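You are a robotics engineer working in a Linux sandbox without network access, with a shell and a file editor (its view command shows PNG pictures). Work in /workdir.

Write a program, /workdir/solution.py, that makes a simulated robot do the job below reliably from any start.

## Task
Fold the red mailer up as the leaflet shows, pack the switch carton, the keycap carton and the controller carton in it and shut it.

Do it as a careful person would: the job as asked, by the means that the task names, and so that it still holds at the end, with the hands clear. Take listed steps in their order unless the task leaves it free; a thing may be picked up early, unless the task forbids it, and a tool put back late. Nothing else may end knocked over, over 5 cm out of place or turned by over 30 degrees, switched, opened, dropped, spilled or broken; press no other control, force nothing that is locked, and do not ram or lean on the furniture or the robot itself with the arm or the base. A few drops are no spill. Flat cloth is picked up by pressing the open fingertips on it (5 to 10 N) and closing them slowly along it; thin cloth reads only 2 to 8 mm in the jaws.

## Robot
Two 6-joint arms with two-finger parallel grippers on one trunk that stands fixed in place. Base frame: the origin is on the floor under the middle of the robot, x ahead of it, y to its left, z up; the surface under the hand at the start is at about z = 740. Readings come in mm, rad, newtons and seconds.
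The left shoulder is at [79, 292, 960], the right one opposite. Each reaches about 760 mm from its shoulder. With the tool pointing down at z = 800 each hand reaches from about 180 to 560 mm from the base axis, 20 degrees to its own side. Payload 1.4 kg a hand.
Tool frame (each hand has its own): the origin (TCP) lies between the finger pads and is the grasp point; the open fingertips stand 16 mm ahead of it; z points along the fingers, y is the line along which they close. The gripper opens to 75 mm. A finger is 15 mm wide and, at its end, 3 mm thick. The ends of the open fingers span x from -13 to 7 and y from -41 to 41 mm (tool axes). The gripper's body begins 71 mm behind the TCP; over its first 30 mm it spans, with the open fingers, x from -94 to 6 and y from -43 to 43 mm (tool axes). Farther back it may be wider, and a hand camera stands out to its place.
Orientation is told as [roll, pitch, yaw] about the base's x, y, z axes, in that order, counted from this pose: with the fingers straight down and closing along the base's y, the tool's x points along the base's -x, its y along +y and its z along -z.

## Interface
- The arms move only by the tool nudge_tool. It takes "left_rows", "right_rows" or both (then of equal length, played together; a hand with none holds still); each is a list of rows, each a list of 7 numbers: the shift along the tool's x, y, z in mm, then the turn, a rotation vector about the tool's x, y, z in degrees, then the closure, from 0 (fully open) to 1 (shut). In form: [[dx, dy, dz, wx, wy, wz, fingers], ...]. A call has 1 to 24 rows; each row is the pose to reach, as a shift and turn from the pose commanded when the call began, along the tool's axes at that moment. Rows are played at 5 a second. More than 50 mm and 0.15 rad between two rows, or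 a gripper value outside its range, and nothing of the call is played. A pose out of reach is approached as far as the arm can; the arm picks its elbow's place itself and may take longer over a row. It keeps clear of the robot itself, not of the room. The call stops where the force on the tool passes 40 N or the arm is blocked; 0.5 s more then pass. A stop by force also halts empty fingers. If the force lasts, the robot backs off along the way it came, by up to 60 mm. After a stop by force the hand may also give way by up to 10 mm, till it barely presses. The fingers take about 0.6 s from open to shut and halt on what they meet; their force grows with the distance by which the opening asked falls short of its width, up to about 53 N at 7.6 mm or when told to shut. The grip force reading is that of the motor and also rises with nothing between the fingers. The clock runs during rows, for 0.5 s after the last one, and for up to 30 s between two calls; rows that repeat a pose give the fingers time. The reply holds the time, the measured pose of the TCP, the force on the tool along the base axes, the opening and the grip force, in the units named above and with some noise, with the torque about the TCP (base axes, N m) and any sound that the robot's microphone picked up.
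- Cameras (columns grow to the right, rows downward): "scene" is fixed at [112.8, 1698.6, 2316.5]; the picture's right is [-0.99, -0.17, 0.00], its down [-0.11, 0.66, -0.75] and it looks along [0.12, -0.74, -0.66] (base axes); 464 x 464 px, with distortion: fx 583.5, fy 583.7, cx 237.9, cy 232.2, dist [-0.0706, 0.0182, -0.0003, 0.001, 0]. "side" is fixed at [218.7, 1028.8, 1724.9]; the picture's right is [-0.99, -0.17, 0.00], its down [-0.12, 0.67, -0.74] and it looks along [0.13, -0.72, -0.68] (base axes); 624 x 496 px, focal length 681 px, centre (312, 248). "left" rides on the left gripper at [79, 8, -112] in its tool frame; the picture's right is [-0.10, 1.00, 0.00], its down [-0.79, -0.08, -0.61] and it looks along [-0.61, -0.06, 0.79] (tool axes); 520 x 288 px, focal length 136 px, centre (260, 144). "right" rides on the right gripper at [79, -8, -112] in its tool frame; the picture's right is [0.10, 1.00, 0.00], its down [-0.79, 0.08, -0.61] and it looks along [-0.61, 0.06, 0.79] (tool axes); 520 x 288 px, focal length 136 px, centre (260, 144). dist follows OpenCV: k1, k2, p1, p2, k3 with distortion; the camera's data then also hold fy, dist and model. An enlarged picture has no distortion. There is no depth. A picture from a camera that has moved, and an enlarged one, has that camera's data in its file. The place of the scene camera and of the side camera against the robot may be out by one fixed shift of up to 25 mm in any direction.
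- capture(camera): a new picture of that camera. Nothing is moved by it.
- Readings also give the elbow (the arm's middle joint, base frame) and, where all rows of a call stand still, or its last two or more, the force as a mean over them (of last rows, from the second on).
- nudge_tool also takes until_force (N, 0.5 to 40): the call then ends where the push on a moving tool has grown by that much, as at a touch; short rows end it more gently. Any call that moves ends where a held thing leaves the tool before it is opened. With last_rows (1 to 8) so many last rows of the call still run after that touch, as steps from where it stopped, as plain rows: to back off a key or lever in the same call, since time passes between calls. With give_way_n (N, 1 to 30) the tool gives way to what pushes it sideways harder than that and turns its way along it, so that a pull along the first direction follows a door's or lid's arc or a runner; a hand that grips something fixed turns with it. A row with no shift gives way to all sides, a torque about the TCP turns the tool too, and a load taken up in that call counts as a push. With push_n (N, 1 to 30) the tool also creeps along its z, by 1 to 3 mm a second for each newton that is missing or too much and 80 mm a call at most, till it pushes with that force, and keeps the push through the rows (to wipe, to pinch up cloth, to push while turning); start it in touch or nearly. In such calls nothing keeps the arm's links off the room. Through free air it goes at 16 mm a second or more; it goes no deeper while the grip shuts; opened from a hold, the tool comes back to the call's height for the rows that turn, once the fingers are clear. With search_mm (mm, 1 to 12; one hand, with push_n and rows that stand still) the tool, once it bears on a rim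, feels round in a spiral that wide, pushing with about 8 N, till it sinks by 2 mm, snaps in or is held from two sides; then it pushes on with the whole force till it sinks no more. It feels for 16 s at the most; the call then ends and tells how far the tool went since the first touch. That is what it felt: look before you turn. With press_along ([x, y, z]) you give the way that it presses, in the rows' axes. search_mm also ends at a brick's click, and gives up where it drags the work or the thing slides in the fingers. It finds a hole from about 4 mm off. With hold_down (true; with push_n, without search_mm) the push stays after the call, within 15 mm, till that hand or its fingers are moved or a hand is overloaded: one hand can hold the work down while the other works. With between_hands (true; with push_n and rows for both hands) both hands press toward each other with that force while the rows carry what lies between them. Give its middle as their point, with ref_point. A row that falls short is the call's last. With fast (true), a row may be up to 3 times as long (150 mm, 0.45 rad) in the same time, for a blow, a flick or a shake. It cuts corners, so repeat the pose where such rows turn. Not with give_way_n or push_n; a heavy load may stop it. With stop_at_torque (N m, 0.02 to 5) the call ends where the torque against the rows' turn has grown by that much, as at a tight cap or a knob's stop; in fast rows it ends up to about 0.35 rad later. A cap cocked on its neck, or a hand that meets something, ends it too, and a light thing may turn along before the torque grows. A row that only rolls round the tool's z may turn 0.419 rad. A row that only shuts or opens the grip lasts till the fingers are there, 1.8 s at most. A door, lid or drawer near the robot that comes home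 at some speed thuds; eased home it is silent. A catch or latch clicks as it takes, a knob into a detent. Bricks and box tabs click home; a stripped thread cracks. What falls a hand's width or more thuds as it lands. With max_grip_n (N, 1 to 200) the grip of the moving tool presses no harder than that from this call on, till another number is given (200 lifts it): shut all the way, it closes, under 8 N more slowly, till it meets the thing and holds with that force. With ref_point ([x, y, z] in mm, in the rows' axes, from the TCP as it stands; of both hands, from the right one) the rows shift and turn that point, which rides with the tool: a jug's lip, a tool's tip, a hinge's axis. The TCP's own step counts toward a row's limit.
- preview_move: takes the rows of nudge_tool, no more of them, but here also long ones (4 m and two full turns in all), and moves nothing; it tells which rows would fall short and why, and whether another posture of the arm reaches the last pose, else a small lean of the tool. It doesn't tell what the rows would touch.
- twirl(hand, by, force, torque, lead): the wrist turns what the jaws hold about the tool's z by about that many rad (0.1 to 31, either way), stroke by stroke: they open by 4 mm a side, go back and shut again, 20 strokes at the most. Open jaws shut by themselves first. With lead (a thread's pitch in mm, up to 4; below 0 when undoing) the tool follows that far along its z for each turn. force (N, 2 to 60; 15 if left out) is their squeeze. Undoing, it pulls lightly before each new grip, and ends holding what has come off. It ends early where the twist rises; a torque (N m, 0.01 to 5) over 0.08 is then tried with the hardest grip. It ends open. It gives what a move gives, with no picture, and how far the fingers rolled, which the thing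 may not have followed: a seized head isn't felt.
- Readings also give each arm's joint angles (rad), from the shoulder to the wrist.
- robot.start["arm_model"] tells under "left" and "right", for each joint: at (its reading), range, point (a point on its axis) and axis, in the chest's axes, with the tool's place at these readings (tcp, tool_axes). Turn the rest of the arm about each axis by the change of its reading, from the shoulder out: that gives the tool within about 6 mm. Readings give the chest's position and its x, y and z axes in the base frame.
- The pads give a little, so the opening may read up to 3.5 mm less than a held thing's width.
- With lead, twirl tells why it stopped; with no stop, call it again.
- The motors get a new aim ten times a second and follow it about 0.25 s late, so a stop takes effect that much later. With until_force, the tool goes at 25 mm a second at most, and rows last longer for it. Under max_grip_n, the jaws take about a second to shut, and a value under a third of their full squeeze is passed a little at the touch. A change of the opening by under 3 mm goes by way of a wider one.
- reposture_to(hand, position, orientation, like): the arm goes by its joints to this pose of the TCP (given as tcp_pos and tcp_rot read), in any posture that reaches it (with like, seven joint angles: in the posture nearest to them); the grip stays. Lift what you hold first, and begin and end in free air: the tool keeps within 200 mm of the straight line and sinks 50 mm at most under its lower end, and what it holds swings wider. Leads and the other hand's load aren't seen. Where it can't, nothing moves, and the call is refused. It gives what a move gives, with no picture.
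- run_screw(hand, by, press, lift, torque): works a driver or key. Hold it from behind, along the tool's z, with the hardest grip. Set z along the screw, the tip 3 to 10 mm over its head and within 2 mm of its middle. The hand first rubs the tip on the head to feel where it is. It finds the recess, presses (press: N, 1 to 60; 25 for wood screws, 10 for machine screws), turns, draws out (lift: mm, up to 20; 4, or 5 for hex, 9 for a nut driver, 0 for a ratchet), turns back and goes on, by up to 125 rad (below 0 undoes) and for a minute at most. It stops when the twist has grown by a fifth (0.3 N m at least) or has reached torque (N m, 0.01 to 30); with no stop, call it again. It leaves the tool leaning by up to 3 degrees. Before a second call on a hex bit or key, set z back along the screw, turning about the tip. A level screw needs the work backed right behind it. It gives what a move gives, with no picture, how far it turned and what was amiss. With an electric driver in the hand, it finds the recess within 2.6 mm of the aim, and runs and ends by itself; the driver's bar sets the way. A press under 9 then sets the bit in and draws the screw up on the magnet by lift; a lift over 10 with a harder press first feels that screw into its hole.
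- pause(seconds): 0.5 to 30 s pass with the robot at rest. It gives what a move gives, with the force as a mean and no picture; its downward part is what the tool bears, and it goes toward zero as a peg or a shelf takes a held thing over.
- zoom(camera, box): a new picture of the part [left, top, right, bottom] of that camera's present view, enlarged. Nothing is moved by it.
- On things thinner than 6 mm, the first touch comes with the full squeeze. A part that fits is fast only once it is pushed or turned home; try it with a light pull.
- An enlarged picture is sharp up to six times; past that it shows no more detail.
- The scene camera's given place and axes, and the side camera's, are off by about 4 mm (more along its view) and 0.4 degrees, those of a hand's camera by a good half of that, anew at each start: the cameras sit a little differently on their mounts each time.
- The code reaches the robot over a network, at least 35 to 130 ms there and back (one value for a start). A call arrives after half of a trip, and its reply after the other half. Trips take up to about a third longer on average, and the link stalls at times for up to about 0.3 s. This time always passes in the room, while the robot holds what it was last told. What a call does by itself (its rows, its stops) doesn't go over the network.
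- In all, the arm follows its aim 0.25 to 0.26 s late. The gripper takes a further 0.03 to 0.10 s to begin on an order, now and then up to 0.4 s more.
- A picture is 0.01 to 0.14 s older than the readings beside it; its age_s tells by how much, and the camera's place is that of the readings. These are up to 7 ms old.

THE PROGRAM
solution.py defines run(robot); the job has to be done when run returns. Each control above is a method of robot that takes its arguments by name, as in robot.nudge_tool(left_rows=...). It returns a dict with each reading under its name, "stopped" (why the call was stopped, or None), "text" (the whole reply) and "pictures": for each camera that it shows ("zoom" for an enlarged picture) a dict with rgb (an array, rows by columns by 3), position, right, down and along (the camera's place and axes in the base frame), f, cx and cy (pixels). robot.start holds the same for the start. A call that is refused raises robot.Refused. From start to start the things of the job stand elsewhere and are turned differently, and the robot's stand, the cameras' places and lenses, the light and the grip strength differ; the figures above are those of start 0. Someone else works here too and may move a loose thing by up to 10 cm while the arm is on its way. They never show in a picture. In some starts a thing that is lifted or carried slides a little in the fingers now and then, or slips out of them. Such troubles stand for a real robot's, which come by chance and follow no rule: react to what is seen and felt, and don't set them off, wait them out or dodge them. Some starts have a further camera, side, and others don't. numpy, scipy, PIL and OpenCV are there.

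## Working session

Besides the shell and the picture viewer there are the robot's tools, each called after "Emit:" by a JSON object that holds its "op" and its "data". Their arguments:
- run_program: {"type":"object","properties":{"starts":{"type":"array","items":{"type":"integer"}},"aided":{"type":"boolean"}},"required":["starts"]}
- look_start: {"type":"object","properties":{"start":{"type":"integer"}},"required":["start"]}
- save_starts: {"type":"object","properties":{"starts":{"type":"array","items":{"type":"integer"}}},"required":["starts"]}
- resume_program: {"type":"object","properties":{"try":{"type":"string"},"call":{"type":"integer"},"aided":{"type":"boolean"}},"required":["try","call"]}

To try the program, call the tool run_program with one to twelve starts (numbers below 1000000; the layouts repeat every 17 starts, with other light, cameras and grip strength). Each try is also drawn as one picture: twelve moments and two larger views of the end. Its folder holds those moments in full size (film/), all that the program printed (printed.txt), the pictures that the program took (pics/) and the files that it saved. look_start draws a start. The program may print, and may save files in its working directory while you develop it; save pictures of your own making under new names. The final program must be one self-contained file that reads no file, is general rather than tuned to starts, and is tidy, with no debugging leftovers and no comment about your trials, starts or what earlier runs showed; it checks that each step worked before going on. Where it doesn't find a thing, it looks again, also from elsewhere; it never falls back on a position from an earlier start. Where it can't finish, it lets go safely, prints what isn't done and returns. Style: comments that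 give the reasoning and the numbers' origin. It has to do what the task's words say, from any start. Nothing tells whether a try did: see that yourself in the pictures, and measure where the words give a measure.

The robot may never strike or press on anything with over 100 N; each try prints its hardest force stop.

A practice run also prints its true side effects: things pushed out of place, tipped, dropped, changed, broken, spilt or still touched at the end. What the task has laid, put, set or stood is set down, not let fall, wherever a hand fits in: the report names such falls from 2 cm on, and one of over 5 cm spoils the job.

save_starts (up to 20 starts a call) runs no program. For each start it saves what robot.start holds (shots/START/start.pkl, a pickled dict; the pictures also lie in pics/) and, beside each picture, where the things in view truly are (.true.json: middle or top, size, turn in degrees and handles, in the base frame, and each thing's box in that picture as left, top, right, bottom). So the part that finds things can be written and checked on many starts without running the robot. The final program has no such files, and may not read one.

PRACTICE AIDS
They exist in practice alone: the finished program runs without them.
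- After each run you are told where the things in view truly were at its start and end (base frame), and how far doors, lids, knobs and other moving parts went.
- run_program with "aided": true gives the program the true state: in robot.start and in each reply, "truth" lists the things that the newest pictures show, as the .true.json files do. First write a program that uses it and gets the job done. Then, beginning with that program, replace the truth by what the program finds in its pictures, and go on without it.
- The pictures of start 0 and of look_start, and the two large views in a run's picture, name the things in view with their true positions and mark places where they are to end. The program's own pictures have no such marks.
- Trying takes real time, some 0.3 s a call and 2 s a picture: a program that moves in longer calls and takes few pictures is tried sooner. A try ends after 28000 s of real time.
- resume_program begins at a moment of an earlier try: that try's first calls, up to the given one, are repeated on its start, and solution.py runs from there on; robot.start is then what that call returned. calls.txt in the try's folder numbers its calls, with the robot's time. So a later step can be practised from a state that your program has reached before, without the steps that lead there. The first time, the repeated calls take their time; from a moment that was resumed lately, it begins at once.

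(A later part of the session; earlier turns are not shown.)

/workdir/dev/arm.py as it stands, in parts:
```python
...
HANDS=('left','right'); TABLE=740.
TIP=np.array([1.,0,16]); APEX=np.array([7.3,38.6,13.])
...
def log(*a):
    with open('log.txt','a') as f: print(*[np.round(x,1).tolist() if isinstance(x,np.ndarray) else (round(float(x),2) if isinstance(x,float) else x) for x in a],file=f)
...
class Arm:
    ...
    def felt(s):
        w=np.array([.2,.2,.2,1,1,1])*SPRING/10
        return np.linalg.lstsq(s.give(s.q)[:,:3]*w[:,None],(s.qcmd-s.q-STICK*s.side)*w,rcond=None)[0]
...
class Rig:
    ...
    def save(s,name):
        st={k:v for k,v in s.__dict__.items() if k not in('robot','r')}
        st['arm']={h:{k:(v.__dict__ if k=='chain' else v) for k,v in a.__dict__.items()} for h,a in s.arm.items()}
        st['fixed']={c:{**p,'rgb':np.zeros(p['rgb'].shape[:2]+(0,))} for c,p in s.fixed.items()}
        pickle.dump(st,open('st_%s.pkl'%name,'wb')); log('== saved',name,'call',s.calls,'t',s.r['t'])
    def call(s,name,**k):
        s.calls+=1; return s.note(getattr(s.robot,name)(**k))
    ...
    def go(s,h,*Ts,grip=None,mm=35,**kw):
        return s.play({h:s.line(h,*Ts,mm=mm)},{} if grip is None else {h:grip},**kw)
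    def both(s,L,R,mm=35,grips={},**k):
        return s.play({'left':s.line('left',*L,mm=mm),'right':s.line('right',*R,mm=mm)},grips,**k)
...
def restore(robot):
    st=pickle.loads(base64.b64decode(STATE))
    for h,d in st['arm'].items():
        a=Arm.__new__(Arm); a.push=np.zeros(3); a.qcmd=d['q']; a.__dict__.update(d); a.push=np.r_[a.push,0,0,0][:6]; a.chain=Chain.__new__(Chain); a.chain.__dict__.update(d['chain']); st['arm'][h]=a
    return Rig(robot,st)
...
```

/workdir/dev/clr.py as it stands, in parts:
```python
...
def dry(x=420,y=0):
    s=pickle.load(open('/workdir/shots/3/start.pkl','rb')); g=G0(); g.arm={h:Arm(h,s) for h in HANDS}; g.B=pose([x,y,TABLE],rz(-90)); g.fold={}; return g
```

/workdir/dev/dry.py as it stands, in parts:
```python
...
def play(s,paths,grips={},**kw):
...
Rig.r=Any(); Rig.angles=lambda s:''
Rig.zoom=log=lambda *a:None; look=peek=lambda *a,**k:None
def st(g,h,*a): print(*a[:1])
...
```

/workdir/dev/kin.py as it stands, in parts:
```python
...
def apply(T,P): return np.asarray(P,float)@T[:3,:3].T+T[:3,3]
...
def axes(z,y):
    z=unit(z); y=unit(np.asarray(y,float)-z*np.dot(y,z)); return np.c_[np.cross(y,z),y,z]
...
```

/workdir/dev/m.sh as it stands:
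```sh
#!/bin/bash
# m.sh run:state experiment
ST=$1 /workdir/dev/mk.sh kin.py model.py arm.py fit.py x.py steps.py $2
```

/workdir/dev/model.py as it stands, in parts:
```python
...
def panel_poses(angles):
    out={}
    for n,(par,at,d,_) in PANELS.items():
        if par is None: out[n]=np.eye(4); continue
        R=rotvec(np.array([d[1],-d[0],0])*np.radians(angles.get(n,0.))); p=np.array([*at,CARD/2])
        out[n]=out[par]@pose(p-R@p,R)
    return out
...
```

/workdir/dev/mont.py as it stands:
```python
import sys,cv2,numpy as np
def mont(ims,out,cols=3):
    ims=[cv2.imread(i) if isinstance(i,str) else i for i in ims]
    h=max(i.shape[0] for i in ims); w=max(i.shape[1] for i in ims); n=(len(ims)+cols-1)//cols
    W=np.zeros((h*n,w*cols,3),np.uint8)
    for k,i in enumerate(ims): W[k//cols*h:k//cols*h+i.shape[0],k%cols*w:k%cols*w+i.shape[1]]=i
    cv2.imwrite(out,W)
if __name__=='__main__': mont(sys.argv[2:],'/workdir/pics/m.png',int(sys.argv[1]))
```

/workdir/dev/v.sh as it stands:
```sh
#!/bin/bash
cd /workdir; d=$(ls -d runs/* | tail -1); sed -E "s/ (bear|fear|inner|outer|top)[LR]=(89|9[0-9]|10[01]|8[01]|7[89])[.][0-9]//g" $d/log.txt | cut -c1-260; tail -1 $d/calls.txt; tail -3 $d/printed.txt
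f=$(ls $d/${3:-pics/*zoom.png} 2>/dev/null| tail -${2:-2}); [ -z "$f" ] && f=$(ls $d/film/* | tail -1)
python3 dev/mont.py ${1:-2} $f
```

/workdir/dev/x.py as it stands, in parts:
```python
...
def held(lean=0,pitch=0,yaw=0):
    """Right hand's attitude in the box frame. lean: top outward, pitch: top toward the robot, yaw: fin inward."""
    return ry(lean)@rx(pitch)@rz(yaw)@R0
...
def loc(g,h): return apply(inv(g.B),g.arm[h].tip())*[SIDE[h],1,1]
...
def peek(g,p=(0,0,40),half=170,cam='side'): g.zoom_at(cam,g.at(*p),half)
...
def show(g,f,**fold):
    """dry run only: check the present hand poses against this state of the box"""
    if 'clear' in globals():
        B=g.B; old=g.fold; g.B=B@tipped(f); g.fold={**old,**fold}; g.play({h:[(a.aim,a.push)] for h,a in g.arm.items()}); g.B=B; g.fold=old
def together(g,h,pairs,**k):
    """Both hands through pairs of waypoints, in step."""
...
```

View /workdir/pics/m.png

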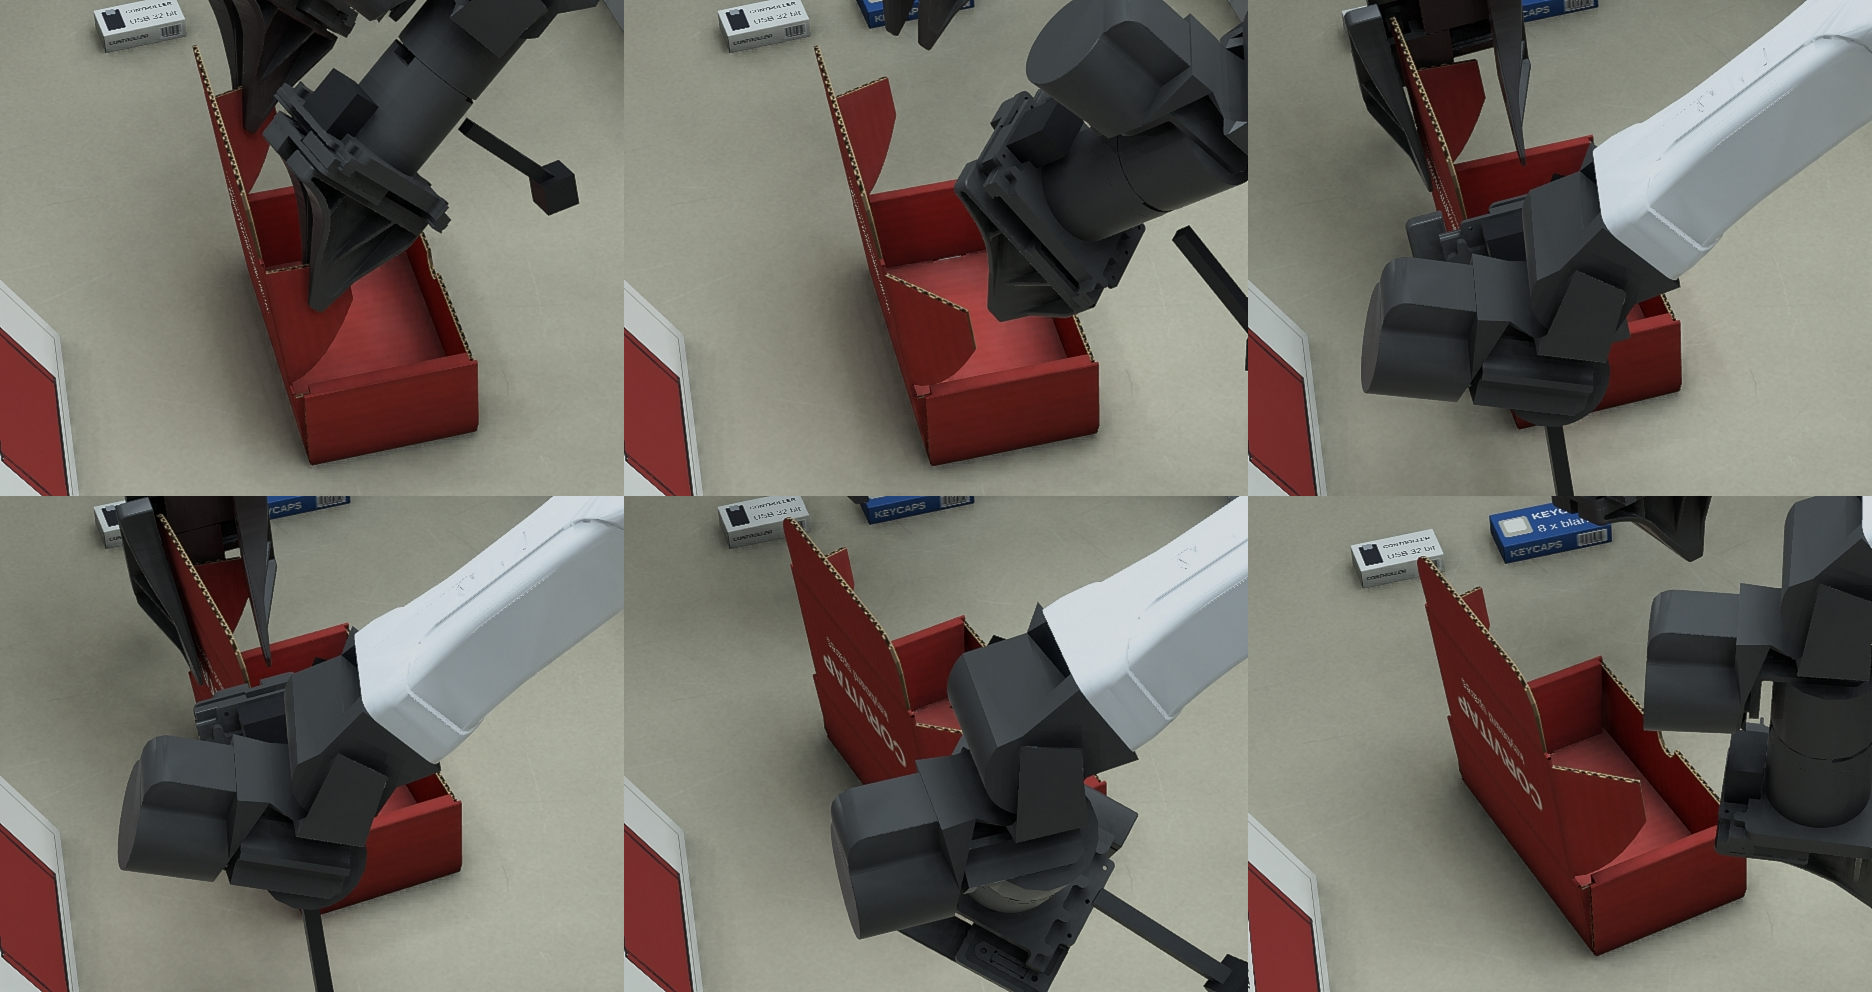

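```bash
cd /workdir/dev; cat > lid.py <<'E'
def flat_grip(e):
    z=np.array([-np.cos(np.radians(e)),-np.sin(np.radians(e)),0]); R=axes(z,[0,0,1])
    return z,R if R[1,0]<0 else axes(z,[0,0,-1])
def sym(g,*ws,**k): return both(g,'right',ws,ws,**k)
def jaws(g,hs,v,N,n=4):
    return g.play({h:[(g.arm[h].aim,g.arm[h].push)]*n for h in hs},{h:v for h in hs},max_grip_n=N)
def rp(g,tag): peek(g,(0,0,90),130); log(tag,loc(g,'left'),felt(g,'left'),g.r['left_gripper_width'],g.r['right_gripper_width']); st(g,'right','   ')
def wing(g,w,out=0,D=0,e=32,**fold):
    z,R=flat_grip(e); P=panel_poses({**g.fold,'wingR':w,**fold})['wingR']; return (apply(P,[113,172,1.5]-out*z),P[:3,:3]@R,(0,0,-D),TIP)
def fold_tuck(g,h,top=105,e=22,hold=2):
    z,R=flat_grip(e); o=OTHER[h]
    def K(t,lid=0,out=0,F=0):
        P=panel_poses({**g.fold,'tuck':t,'lid':lid})['tuck']
        return (apply(P,[57,234,1.5]-out*z),P[:3,:3]@R,(0,F,0),TIP)
    both(g,h,[((200,20,190),held(40,0,60),O,TIP,45),K(0,0,75),K(0,0,35),K(0)],[((200,10,160),held(35,0,60),O,TIP,45),wing(g,0,55),wing(g,0,25),wing(g,0)]); jaws(g,HANDS,1,40); rp(g,'pinched')
    ts=np.linspace(0,top,7)[1:]; lids=-18*(ts/top)**2
    together(g,h,[(K(t,l,0,min(1,t/20)),wing(g,0,0,3,lid=l)) for t,l in zip(ts,lids)]); show(g,0,tuck=top,lid=-18); rp(g,'tuck top')
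    if hold: g.call('pause',seconds=hold)
    t=top*.56
    together(g,h,[(K((top+t)/2,-8),wing(g,0,0,3,lid=-8)),(K(t),wing(g,0,0,3))]); g.fold['tuck']=t
    go(g,h,(*K(t),22),K(t,0,35),K(t,0,75),(*wing(g,5,55),45),wing(g,5,25),wing(g,5)); jaws(g,[h],1,30); rp(g,'both wings')
def carry(g,alpha=46):
    b0=g.fold['back']
    sym(g,*[wing(g,w,0,2) for w in(20,40,60,78,91)]); g.fold.update(wingR=90,wingL=90); show(g,0); rp(g,'90')
    def C(a,out=0,D=4):
        s=(97-a)/(97-alpha); b=b0+(88-b0)*min(1,2*s); return wing(g,91,out,D,32+max(0,97-a-29),back=b,lid=180-a-b)
    sym(g,*[C(a) for a in(90,82,75)]); rp(g,75)
    sym(g,*[C(a) for a in(70,65,60)]); rp(g,60)
    sym(g,*[C(a) for a in(54,alpha)]); g.fold.update(back=88,lid=92-alpha); show(g,0); rp(g,alpha)
    return C
E
cat > e27.py <<'E'
def run(robot):
    g=restore(robot); g.fold.update(front=90,back=83); fold_tuck(g,'right'); g.save('tuck'); C=carry(g); g.save('carried')
    sym(g,(*C(46,0,0),14),C(46,25,0),C(46,60,0),max_grip_n=200); rp(g,'free'); g.call('pause',seconds=3); rp(g,'free')
E
python3 dry.py 60:sides side.py lid.py e27.py 2>&1| sed -E 's/[lr].fin-wing[LR] -?[0-9]@[0-9]+,? ?//g'
```

```text
   [4 rows] r.fin-tuck 1@0
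   
Traceback (most recent call last):
  File "/workdir/dev/dry.py", line 52, in <module>
    run(R_)
    ~~~^^^^
  File "e27.py", line 2, in run
    from off import *
    
  File "lid.py", line 17, in fold_tuck
    if d<lim and d<worst.get(k,(1e9,))[0]: worst[k]=(d,i)
  File "x.py", line 70, in together
  File "/workdir/dev/dry.py", line 22, in play
    a.cmd=a.command(T,F); a.q=a.qaim.copy(); d=gap(old,a.cmd)
          ~~~~~~~~~^^^^^
  File "arm.py", line 38, in command
    for (q,Y,t),(_,Y2,_) in zip(A['right'],C['right']):
                                                 ^^^^^^
Stop: unreachable
```

```bash
cd /workdir/dev; sed -i "s/^Rig.zoom=log=lambda \*a:None;/Rig.zoom=lambda *a:None; log=lambda *a:print(*a) if 'unreach' in str(a[0]) else None;/" dry.py; cat > d.sh <<'E'
#!/bin/bash
cd /workdir/dev; python3 dry.py "$@" 2>&1 | sed -E 's/[lr].fin-(wing|fear|bear)[LR] -?[0-9]@[0-9]+,? ?//g' | grep -vE '^ *(\[[0-9]+ rows\])? *$|^  File|^    [^ ]|^ +[~^]+$|Traceback'
E
chmod +x d.sh; ./d.sh 60:sides side.py lid.py e27.py
```

```text
   [4 rows] r.fin-tuck 1@0
  unreachable left 49.58260580968904 [ 0.14566983  1.38578694  0.22456172  1.56969206  0.55787924 -1.43487986] [521.59975048 115.80411544 866.79950981]
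Stop: unreachable
```

```bash
cd /workdir/dev; sed -i 's/top=105,e=22/top=98,e=22/; s/lids=-18/lids=-10/; s/lid=-18/lid=-10/; s/2,-8),wing(g,0,0,3,lid=-8)/2,-5),wing(g,0,0,3,lid=-5)/; s/e=32,\*\*fold/e=28,**fold/; s/32+max(0,97-a-29)/28+max(0,97-a-23)/' lid.py; ./d.sh 60:sides side.py lid.py e27.py
```

```text
   [4 rows] r.fin-tuck 1@0
   [18 rows] r.fin-tuck -1@0, l.j4 1@15, r.j4 5@17
   [1 rows] l.j4 1@0, r.j4 5@0, r.fin-tuck -2@0
   [17 rows] r.fin-tuck 2@0
save tuck t+ 16.9
   [1 rows] l.fin-tuck -0@0, r.fin-tuck -0@0, 
save carried t+ 26.099999999999998
   [4 rows] l.fin-tuck -0@2, r.fin-tuck -0@2, 
```

```bash
cd /workdir/dev; sed -i 's/top=98,e=22/top=93,e=22/; s/lids=-10/lids=-6/; s/lid=-10/lid=-6/; s/2,-5),wing(g,0,0,3,lid=-5)/2,-3),wing(g,0,0,3,lid=-3)/' lid.py; ./d.sh 60:sides side.py lid.py e27.py; ./m.sh 60:sides "side.py lid.py e27.py"
```

```text
   [4 rows] r.fin-tuck 1@0
   [18 rows] r.fin-tuck -1@0, r.j4 5@17
   [1 rows] r.j4 5@0, r.fin-tuck -2@0
   [16 rows] r.fin-tuck 2@0
save tuck t+ 16.900000000000002
   [1 rows] l.fin-tuck -1@0, r.fin-tuck -1@0, 
save carried t+ 26.1
   [4 rows] l.fin-tuck -1@1, r.fin-tuck -1@1, 
```

Emit:
{"op": "resume_program", "data": {"try": "060_start3", "call": 242, "aided": true}}

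```text
start 3: the program ran to its end; ended at 538 s after 22 calls; force stops 0; side effects: none; picture: runs/064_start3/film.png
truly, at the start (base frame, mm): red mailer middle [313.0, 25.0, 741.0], turned -89.0 degrees; switch carton middle [493.0, 246.0, 749.0], turned -125.0 degrees; red mailer inside top [317.0, 25.0, 743.0], turned -89.0 degrees; keycap carton middle [352.0, -318.0, 748.0], turned -103.0 degrees; controller carton middle [471.0, -212.0, 748.0], turned -173.0 degrees; red mailer right inner wall middle [317.0, -161.0, 741.0], turned to -0.0 degrees (shut 90.0, open 0.0); red mailer right wall top middle [316.0, -130.0, 741.0], turned to -0.0 degrees (shut 90.0, open 0.0); red mailer right outer wall middle [316.0, -97.0, 741.0], turned to -0.0 degrees (shut 90.0, open 0.0); red mailer right back ear middle [394.0, -85.0, 741.0], turned to 0.0 degrees (shut 90.0, open 0.0); red mailer right front ear middle [236.0, -89.0, 741.0], turned to -0.0 degrees (shut 90.0, open 0.0); red mailer left front ear middle [231.0, 135.0, 741.0], turned to -0.0 degrees (shut 90.0, open 0.0); red mailer front wall middle [232.0, 23.0, 741.0], turned to 0.0 degrees (shut 90.0, open 0.0); red mailer right lid wing middle [475.0, -74.0, 741.0], turned to 0.0 degrees (shut 90.0, open 0.0); red mailer left outer wall middle [309.0, 147.0, 741.0], turned to -0.0 degrees (shut 90.0, open 0.0); red mailer left wall top middle [309.0, 180.0, 741.0], turned to -0.0 degrees (shut 90.0, open 0.0); red mailer left inner wall middle [308.0, 211.0, 741.0], turned to -0.0 degrees (shut 90.0, open 0.0)
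truly, at the end (base frame, mm): red mailer middle [424.0, 5.0, 741.0], turned -96.0 degrees; switch carton middle [425.0, 371.0, 749.0], turned 180.0 degrees; red mailer inside top [428.0, 4.0, 743.0], turned -96.0 degrees; keycap carton middle [367.0, -370.0, 748.0], turned -180.0 degrees; controller carton middle [479.0, -371.0, 748.0], turned -180.0 degrees; red mailer right front ear middle [387.0, -82.0, 769.0], turned to 89.5 degrees (shut 90.0, open 0.0); red mailer right wall top middle [415.0, -85.0, 800.0], turned to 80.5 degrees (shut 90.0, open 0.0); red mailer left wall top middle [433.0, 95.0, 800.0], turned to 78.6 degrees (shut 90.0, open 0.0); red mailer front wall middle [373.0, 10.0, 770.0], turned to 91.0 degrees (shut 90.0, open 0.0); red mailer right inner wall middle [416.0, -81.0, 772.0], turned to 98.7 degrees (shut 90.0, open 0.0); red mailer right outer wall middle [415.0, -88.0, 771.0], turned to 89.6 degrees (shut 90.0, open 0.0); red mailer right lid wing middle [442.0, -93.0, 847.0], turned to 51.3 degrees (shut 90.0, open 0.0); red mailer left inner wall middle [433.0, 91.0, 773.0], turned to 100.6 degrees (shut 90.0, open 0.0); red mailer left outer wall middle [433.0, 98.0, 771.0], turned to 89.6 degrees (shut 90.0, open 0.0); red mailer left lid wing middle [460.0, 97.0, 847.0], turned to 52.5 degrees (shut 90.0, open 0.0); red mailer tuck flap middle [439.0, 3.0, 912.0], turned to 49.4 degrees (shut 90.0, open 0.0)
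truly, parts that move: red mailer right inner wall turns from 90 (shut) to 0 (open) degrees: -0 at the start, -0 to 98.7 on the way, 98.7 at the end; red mailer right wall top turns from 90 (shut) to 0 (open) degrees: -0 at the start, -0 to 80.5 on the way, 80.5 at the end; red mailer right outer wall turns from 90 (shut) to 0 (open) degrees: -0 at the start, -0 to 89.6 on the way, 89.6 at the end; red mailer right back ear turns from 90 (shut) to 0 (open) degrees: 0 at the start, 0 to 0 on the way, 0 at the end; red mailer right front ear turns from 90 (shut) to 0 (open) degrees: -0 at the start, -0 to 89.5 on the way, 89.5 at the end; red mailer left front ear turns from 90 (shut) to 0 (open) degrees: -0 at the start, -0 to -0 on the way, -0 at the end; red mailer front wall turns from 90 (shut) to 0 (open) degrees: 0 at the start, 0 to 91 on the way, 91 at the end; red mailer right lid wing turns from 90 (shut) to 0 (open) degrees: 0 at the start, 0 to 91.5 on the way, 51.3 at the end
```

```bash
cd /workdir; dev/v.sh 3 6
```

```text
pinched [110.5, 63.5, 121.5] [0.7, -0.2, 0.4] 2.5 2.2
    [57.6, 71.0, 182.6] F [-0.3, 0.2, -0.1] back=83.3 wingR=8.3 tuck=-1.2 | 428 -6 742 y-93 t0
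tuck top [112.0, 76.1, 118.9] [0.4, -0.6, -2.4] 2.5 2.2
    [58.5, 58.1, 160.9] F [-0.5, 1.0, 0.0] lid=1.8 wingR=8.3 tuck=90.4 | 428 -6 747 y-94 t6
both wings [111.8, 65.6, 119.7] [0.5, -0.0, -2.5] 2.5 2.3
    [112.6, 60.1, 116.9] F [1.1, -0.4, 1.3] wingL=0.8 lid=1.6 wingR=4.8 tuck=49.6 | 428 -5 743 y-94 t1
== saved tuck call 252 t 522.7
90 [79.9, 34.0, 124.1] [0.1, 0.2, -2.0] 2.5 2.3
    [83.3, 32.0, 119.4] F [0.1, -0.8, -0.8] wingL=91.2 lid=1.4 wingR=90.0 tuck=49.6 | 428 -5 742 y-94 t1
75 [80.5, 6.8, 110.6] [-0.0, 1.6, -4.5] 2.5 2.3
    [83.3, 5.7, 106.7] F [0.1, 0.8, -3.5] wingL=91.8 lid=16.8 wingR=89.5 tuck=49.6 | 428 -5 741 y-94 t0
60 [79.8, 0.1, 107.4] [-0.4, -0.1, -5.4] 2.6 2.4
    [81.8, -0.3, 103.5] F [-0.1, -1.9, -4.3] wingL=92.8 lid=16.7 wingR=90.5 tuck=49.6 | 428 -5 741 y-94 t0
46 [78.4, -3.0, 103.6] [-0.8, -0.0, -7.2] 2.6 2.6
    [80.4, -4.4, 99.6] F [-1.0, -0.4, -7.5] wingL=94.1 lid=20.4 wingR=91.5 tuck=49.6 | 427 -5 741 y-94 t0
== saved carried call 260 t 532.1
free [79.7, -70.1, 97.2] [0.1, 0.4, -0.3] 14.2 13.3
    [81.2, -70.9, 95.9] F [0.1, 0.7, -0.4] front=91.0 wingL=52.5 wingR=51.3 tuck=49.4 | 424 5 741 y-96 t0
free [81.0, -71.1, 95.6] [0.1, 0.9, -0.4] 14.2 13.3
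    [80.9, -71.0, 95.4] F [0.1, 0.6, -0.3] front=91.0 wingL=52.5 wingR=51.3 tuck=49.4 | 424 5 741 y-96 t0
264 537.7 s zoom
```

View /workdir/pics/m.png

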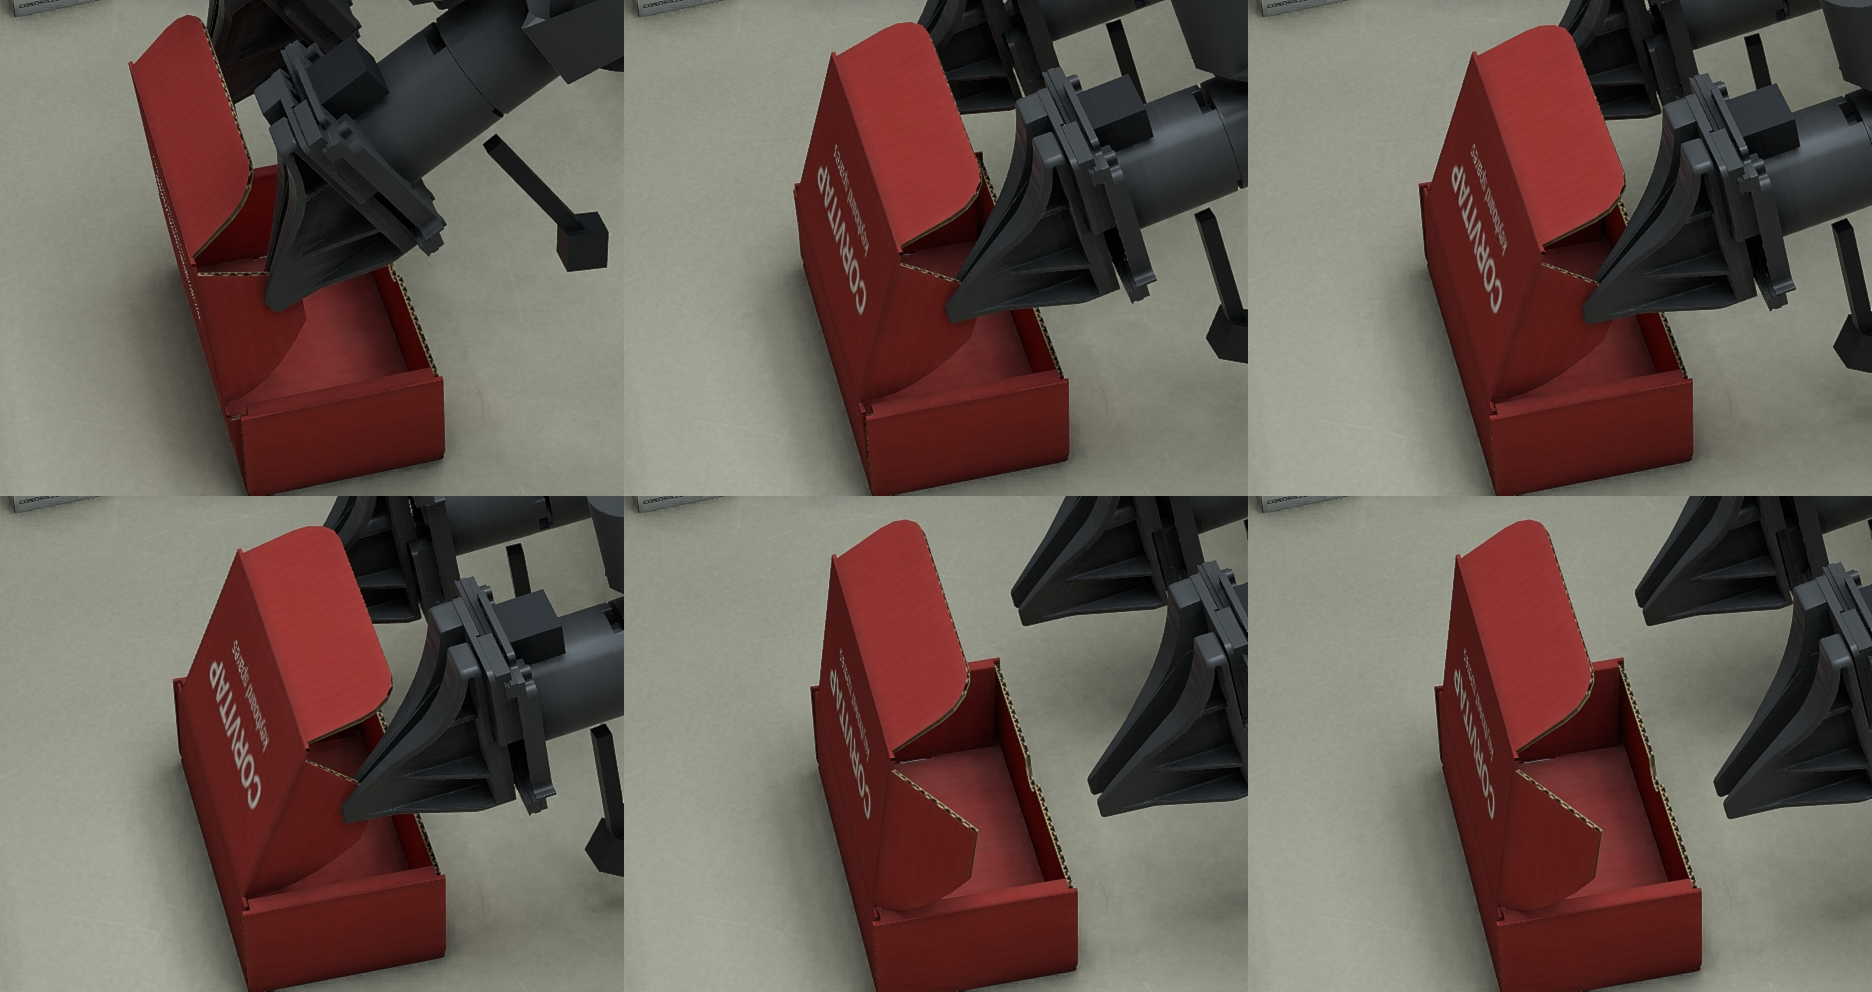

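```bash
cd /workdir/dev; ls; echo; cat x.py
```

```text
a10.py
a11.py
a12.py
a13.py
a2.py
a3.py
a4.py
a5.py
a6.py
a7.py
a8.py
a9.py
arm.py
b1.py
b2.py
b3.py
b4.py
b5.py
c1.py
c2.py
clr.py
d.sh
dry.py
e1.py
e10.py
e11.py
e12.py
e13.py
e14.py
e15.py
e16.py
e17.py
e18.py
e19.py
e2.py
e20.py
e21.py
e22.py
e23.py
e24.py
e25.py
e26.py
e27.py
e3.py
e4.py
e5.py
e6.py
e7.py
e8.py
e9.py
fit.py
kin.py
lid.py
m.sh
mk.sh
model.py
mont.py
off.py
rob.py
side.py
steps.py
t.py
tail.py
truth.pkl
v.sh
x.py

R0=np.array([[0,-1,0],[-1,0,0],[0,0,-1.]])
SIDE={'right':1,'left':-1}; OTHER={'right':'left','left':'right'}
def held(lean=0,pitch=0,yaw=0):
    """Right hand's attitude in the box frame. lean: top outward, pitch: top toward the robot, yaw: fin inward."""
    return ry(lean)@rx(pitch)@rz(yaw)@R0
def W(g,h,p,R,F=(0,0,0),pt=TIP,*more):
    if more and np.isscalar(more[-1]): return (*W(g,h,p,R,F,pt,*more[:-1]),more[-1])
    """more: further (force, tool point) pairs"""
    M=g.B[:3,:3]@np.diag([SIDE[h],1,1.]); Y=np.diag([1,SIDE[h],1.]); R=M@R@Y
    w=sum(np.r_[M@f,np.cross(R@Y@(np.array(at)-TIP),M@f)] for f,at in((F,pt),*more))
    return pose(g.B[:3,3]+M@p-R@Y@pt,R),w
def loc(g,h): return apply(inv(g.B),g.arm[h].tip())*[SIDE[h],1,1]
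def felt(g,h): return g.B[:3,:3].T@g.arm[h].felt()*[SIDE[h],1,1]
def st(g,h,*a): log(*a,loc(g,h),'F',felt(g,h),g.angles())
def go(g,h,*ws,**k): return g.go(h,*[W(g,h,*w) for w in ws],**k)
def both(g,h,a,b,**k):
    P={h:[W(g,h,*w) for w in a],OTHER[h]:[W(g,OTHER[h],*w) for w in b]}
    return g.both(P['left'],P['right'],**k)
def press(p,R,N=22): return [(np.add(p,[0,0,25]),R),(np.add(p,[0,0,5]),R),(p,R,(0,0,-N))]
def look(g,h,free={},tag=''):
    a=g.arm[h]; pic=g.snap(h); C=a.true()@a.cam
    rec(kind='look',pic=dict(pic),C=C,B=g.B,fold=dict(g.fold),truth=dict(g.truth),fresh=g.fresh)
    g.B,g.fold,q=fit_box([(pic,C)],g.B,g.fold,free)
    log('look',tag,g.B[:2,3],np.degrees(logrot(g.B[:3,:3]))[2],{n:round(g.fold[n]) for n in free},q['n'],q['share'],q['res'],'T:',g.angles())
    if q['n']: cv2.imwrite('look%03d.png'%g.calls,overlay(pic,q['cams'][0],g.B,g.fold))
def peek(g,p=(0,0,40),half=170,cam='side'): g.zoom_at(cam,g.at(*p),half)
def on_panel(g,name,p,**ang): return apply(panel_poses({**g.fold,**ang})[name],p)
def lifted(T,z): return pose(T[:3,3]+[0,0,z],T[:3,:3])
def drag(g,B1,P=(175,-15,3),R=None,N=3):
    R=held(15,15,0) if R is None else R
    both(g,'right',press(P,R,N),press(P,R,N))
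    B0=g.B; paths={h:[] for h in HANDS}; prev={h:W(g,h,P,R)[0][:3,3] for h in HANDS}
    for s in np.linspace(0,1,11)[1:]:
        g.B=blend(B0,B1,s)
        for h in HANDS:
            T=W(g,h,P,R)[0]; paths[h].append((T,np.r_[.55*N*unit(T[:3,3]-prev[h])+[0,0,-N],0,0,0])); prev[h]=T[:3,3]
    for h in HANDS: paths[h].append(paths[h][-1])
    g.both(paths['left'],paths['right'])
    up=[(P,R),(np.add(P,[0,0,30]),R)]; both(g,'right',up,up)
def front_edge(g,u,th,R,N,T,c,r=109.4,z=3):
    p=on_panel(g,'front',(u,-r,z),front=th); t=np.radians(th)
    return (p,R,(0,N*np.cos(t)+T*np.sin(t),-N*np.sin(t)+T*np.cos(t)),c)
O=np.zeros(3)
END=np.array([[x,y,16.] for x in(-4,6) for y in(-2.2,2.2)])
def sole(R): return END[(END@R[2]).argmin()]
def land(p,R,N=1,pt=None,top=25,side=(0,0)):
    """Down to a touch: the finger's lowest corner ends at height p[2], pt over p."""
    pt=sole(R) if pt is None else np.array(pt,float); p=np.add(p,[0,0,R[2]@(pt-sole(R))])
    return [(p+[0,0,z],R,O,pt) for z in(top,13,7,3.5)]+[(p,R,(0,0,-min(N,2)),pt),(p,R,(*side,-N),pt)]
def press(p,R,N=19,side=(0,0)): return land(p,R,N,side=side)
VIEW=((170,-120,110),held(10,0,25))
def home(g,*hs,x=325,y=170,z=110):
    """Viewing pose, fixed in the robot's frame."""
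    B=g.B; g.B=pose([x,0,TABLE],rz(-90)); P={h:g.line(h,W(g,h,(y,0,z),held(10,0,25))) for h in hs or HANDS}; g.B=B; g.play(P)
HINGE=np.array([0,-51.5,1.5])
def tipped(f): return pose(HINGE-rx(f)@HINGE,rx(f))
def show(g,f,**fold):
    """dry run only: check the present hand poses against this state of the box"""
    if 'clear' in globals():
        B=g.B; old=g.fold; g.B=B@tipped(f); g.fold={**old,**fold}; g.play({h:[(a.aim,a.push)] for h,a in g.arm.items()}); g.B=B; g.fold=old
def together(g,h,pairs,**k):
    """Both hands through pairs of waypoints, in step."""
    o=OTHER[h]; P={h:[],o:[]}; last={}
    for pair in pairs:
        Ws={n:W(g,n,*w) for n,w in zip((h,o),pair)}; seg={}
        for n in P:
            pre=len(g.line(n,*last[n])) if n in last else 0; last.setdefault(n,[]).append(Ws[n]); seg[n]=g.line(n,*last[n])[pre:]
        m=max(map(len,seg.values()))
        for n in P: P[n]+=[seg[n][int(np.ceil((i+1)*len(seg[n])/m))-1] for i in range(m)]
    return g.play(P,**k)
```

```bash
cd /workdir/dev; cat lid.py; echo ------; cat e27.py; echo -----; cat tail.py; echo ----; cat m.sh d.sh v.sh
```

```text
def flat_grip(e):
    z=np.array([-np.cos(np.radians(e)),-np.sin(np.radians(e)),0]); R=axes(z,[0,0,1])
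    return z,R if R[1,0]<0 else axes(z,[0,0,-1])
def sym(g,*ws,**k): return both(g,'right',ws,ws,**k)
def jaws(g,hs,v,N,n=4):
    return g.play({h:[(g.arm[h].aim,g.arm[h].push)]*n for h in hs},{h:v for h in hs},max_grip_n=N)
def rp(g,tag): peek(g,(0,0,90),130); log(tag,loc(g,'left'),felt(g,'left'),g.r['left_gripper_width'],g.r['right_gripper_width']); st(g,'right','   ')
def wing(g,w,out=0,D=0,e=28,**fold):
    z,R=flat_grip(e); P=panel_poses({**g.fold,'wingR':w,**fold})['wingR']; return (apply(P,[113,172,1.5]-out*z),P[:3,:3]@R,(0,0,-D),TIP)
def fold_tuck(g,h,top=93,e=22,hold=2):
    z,R=flat_grip(e); o=OTHER[h]
    def K(t,lid=0,out=0,F=0):
        P=panel_poses({**g.fold,'tuck':t,'lid':lid})['tuck']
        return (apply(P,[57,234,1.5]-out*z),P[:3,:3]@R,(0,F,0),TIP)
    both(g,h,[((200,20,190),held(40,0,60),O,TIP,45),K(0,0,75),K(0,0,35),K(0)],[((200,10,160),held(35,0,60),O,TIP,45),wing(g,0,55),wing(g,0,25),wing(g,0)]); jaws(g,HANDS,1,40); rp(g,'pinched')
    ts=np.linspace(0,top,7)[1:]; lids=-6*(ts/top)**2
    together(g,h,[(K(t,l,0,min(1,t/20)),wing(g,0,0,3,lid=l)) for t,l in zip(ts,lids)]); show(g,0,tuck=top,lid=-6); rp(g,'tuck top')
    if hold: g.call('pause',seconds=hold)
    t=top*.56
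    together(g,h,[(K((top+t)/2,-3),wing(g,0,0,3,lid=-3)),(K(t),wing(g,0,0,3))]); g.fold['tuck']=t
    go(g,h,(*K(t),22),K(t,0,35),K(t,0,75),(*wing(g,5,55),45),wing(g,5,25),wing(g,5)); jaws(g,[h],1,30); rp(g,'both wings')
def carry(g,alpha=46):
    b0=g.fold['back']
    sym(g,*[wing(g,w,0,2) for w in(20,40,60,78,91)]); g.fold.update(wingR=90,wingL=90); show(g,0); rp(g,'90')
    def C(a,out=0,D=4):
        s=(97-a)/(97-alpha); b=b0+(88-b0)*min(1,2*s); return wing(g,91,out,D,28+max(0,97-a-23),back=b,lid=180-a-b)
    sym(g,*[C(a) for a in(90,82,75)]); rp(g,75)
    sym(g,*[C(a) for a in(70,65,60)]); rp(g,60)
    sym(g,*[C(a) for a in(54,alpha)]); g.fold.update(back=88,lid=92-alpha); show(g,0); rp(g,alpha)
    return C
------
def run(robot):
    g=restore(robot); g.fold.update(front=90,back=83); fold_tuck(g,'right'); g.save('tuck'); C=carry(g); g.save('carried')
    sym(g,(*C(46,0,0),14),C(46,25,0),C(46,60,0),max_grip_n=200); rp(g,'free'); g.call('pause',seconds=3); rp(g,'free')
-----
_run=run
def run(robot):
    import traceback
    try: _run(robot)
    except Exception as e: log('EXC',repr(e)[:200],[f.lineno for f in traceback.extract_tb(e.__traceback__)])
----
#!/bin/bash
# m.sh run:state experiment
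ST=$1 /workdir/dev/mk.sh kin.py model.py arm.py fit.py x.py steps.py $2
#!/bin/bash
cd /workdir/dev; python3 dry.py "$@" 2>&1 | sed -E 's/[lr].fin-(wing|fear|bear)[LR] -?[0-9]@[0-9]+,? ?//g' | grep -vE '^ *(\[[0-9]+ rows\])? *$|^  File|^    [^ ]|^ +[~^]+$|Traceback'
#!/bin/bash
cd /workdir; d=$(ls -d runs/* | tail -1); sed -E "s/ (bear|fear|inner|outer|top)[LR]=(89|9[0-9]|10[01]|8[01]|7[89])[.][0-9]//g" $d/log.txt | cut -c1-260; tail -1 $d/calls.txt; tail -3 $d/printed.txt
f=$(ls $d/${3:-pics/*zoom.png} 2>/dev/null| tail -${2:-2}); [ -z "$f" ] && f=$(ls $d/film/* | tail -1)
python3 dev/mont.py ${1:-2} $f
```

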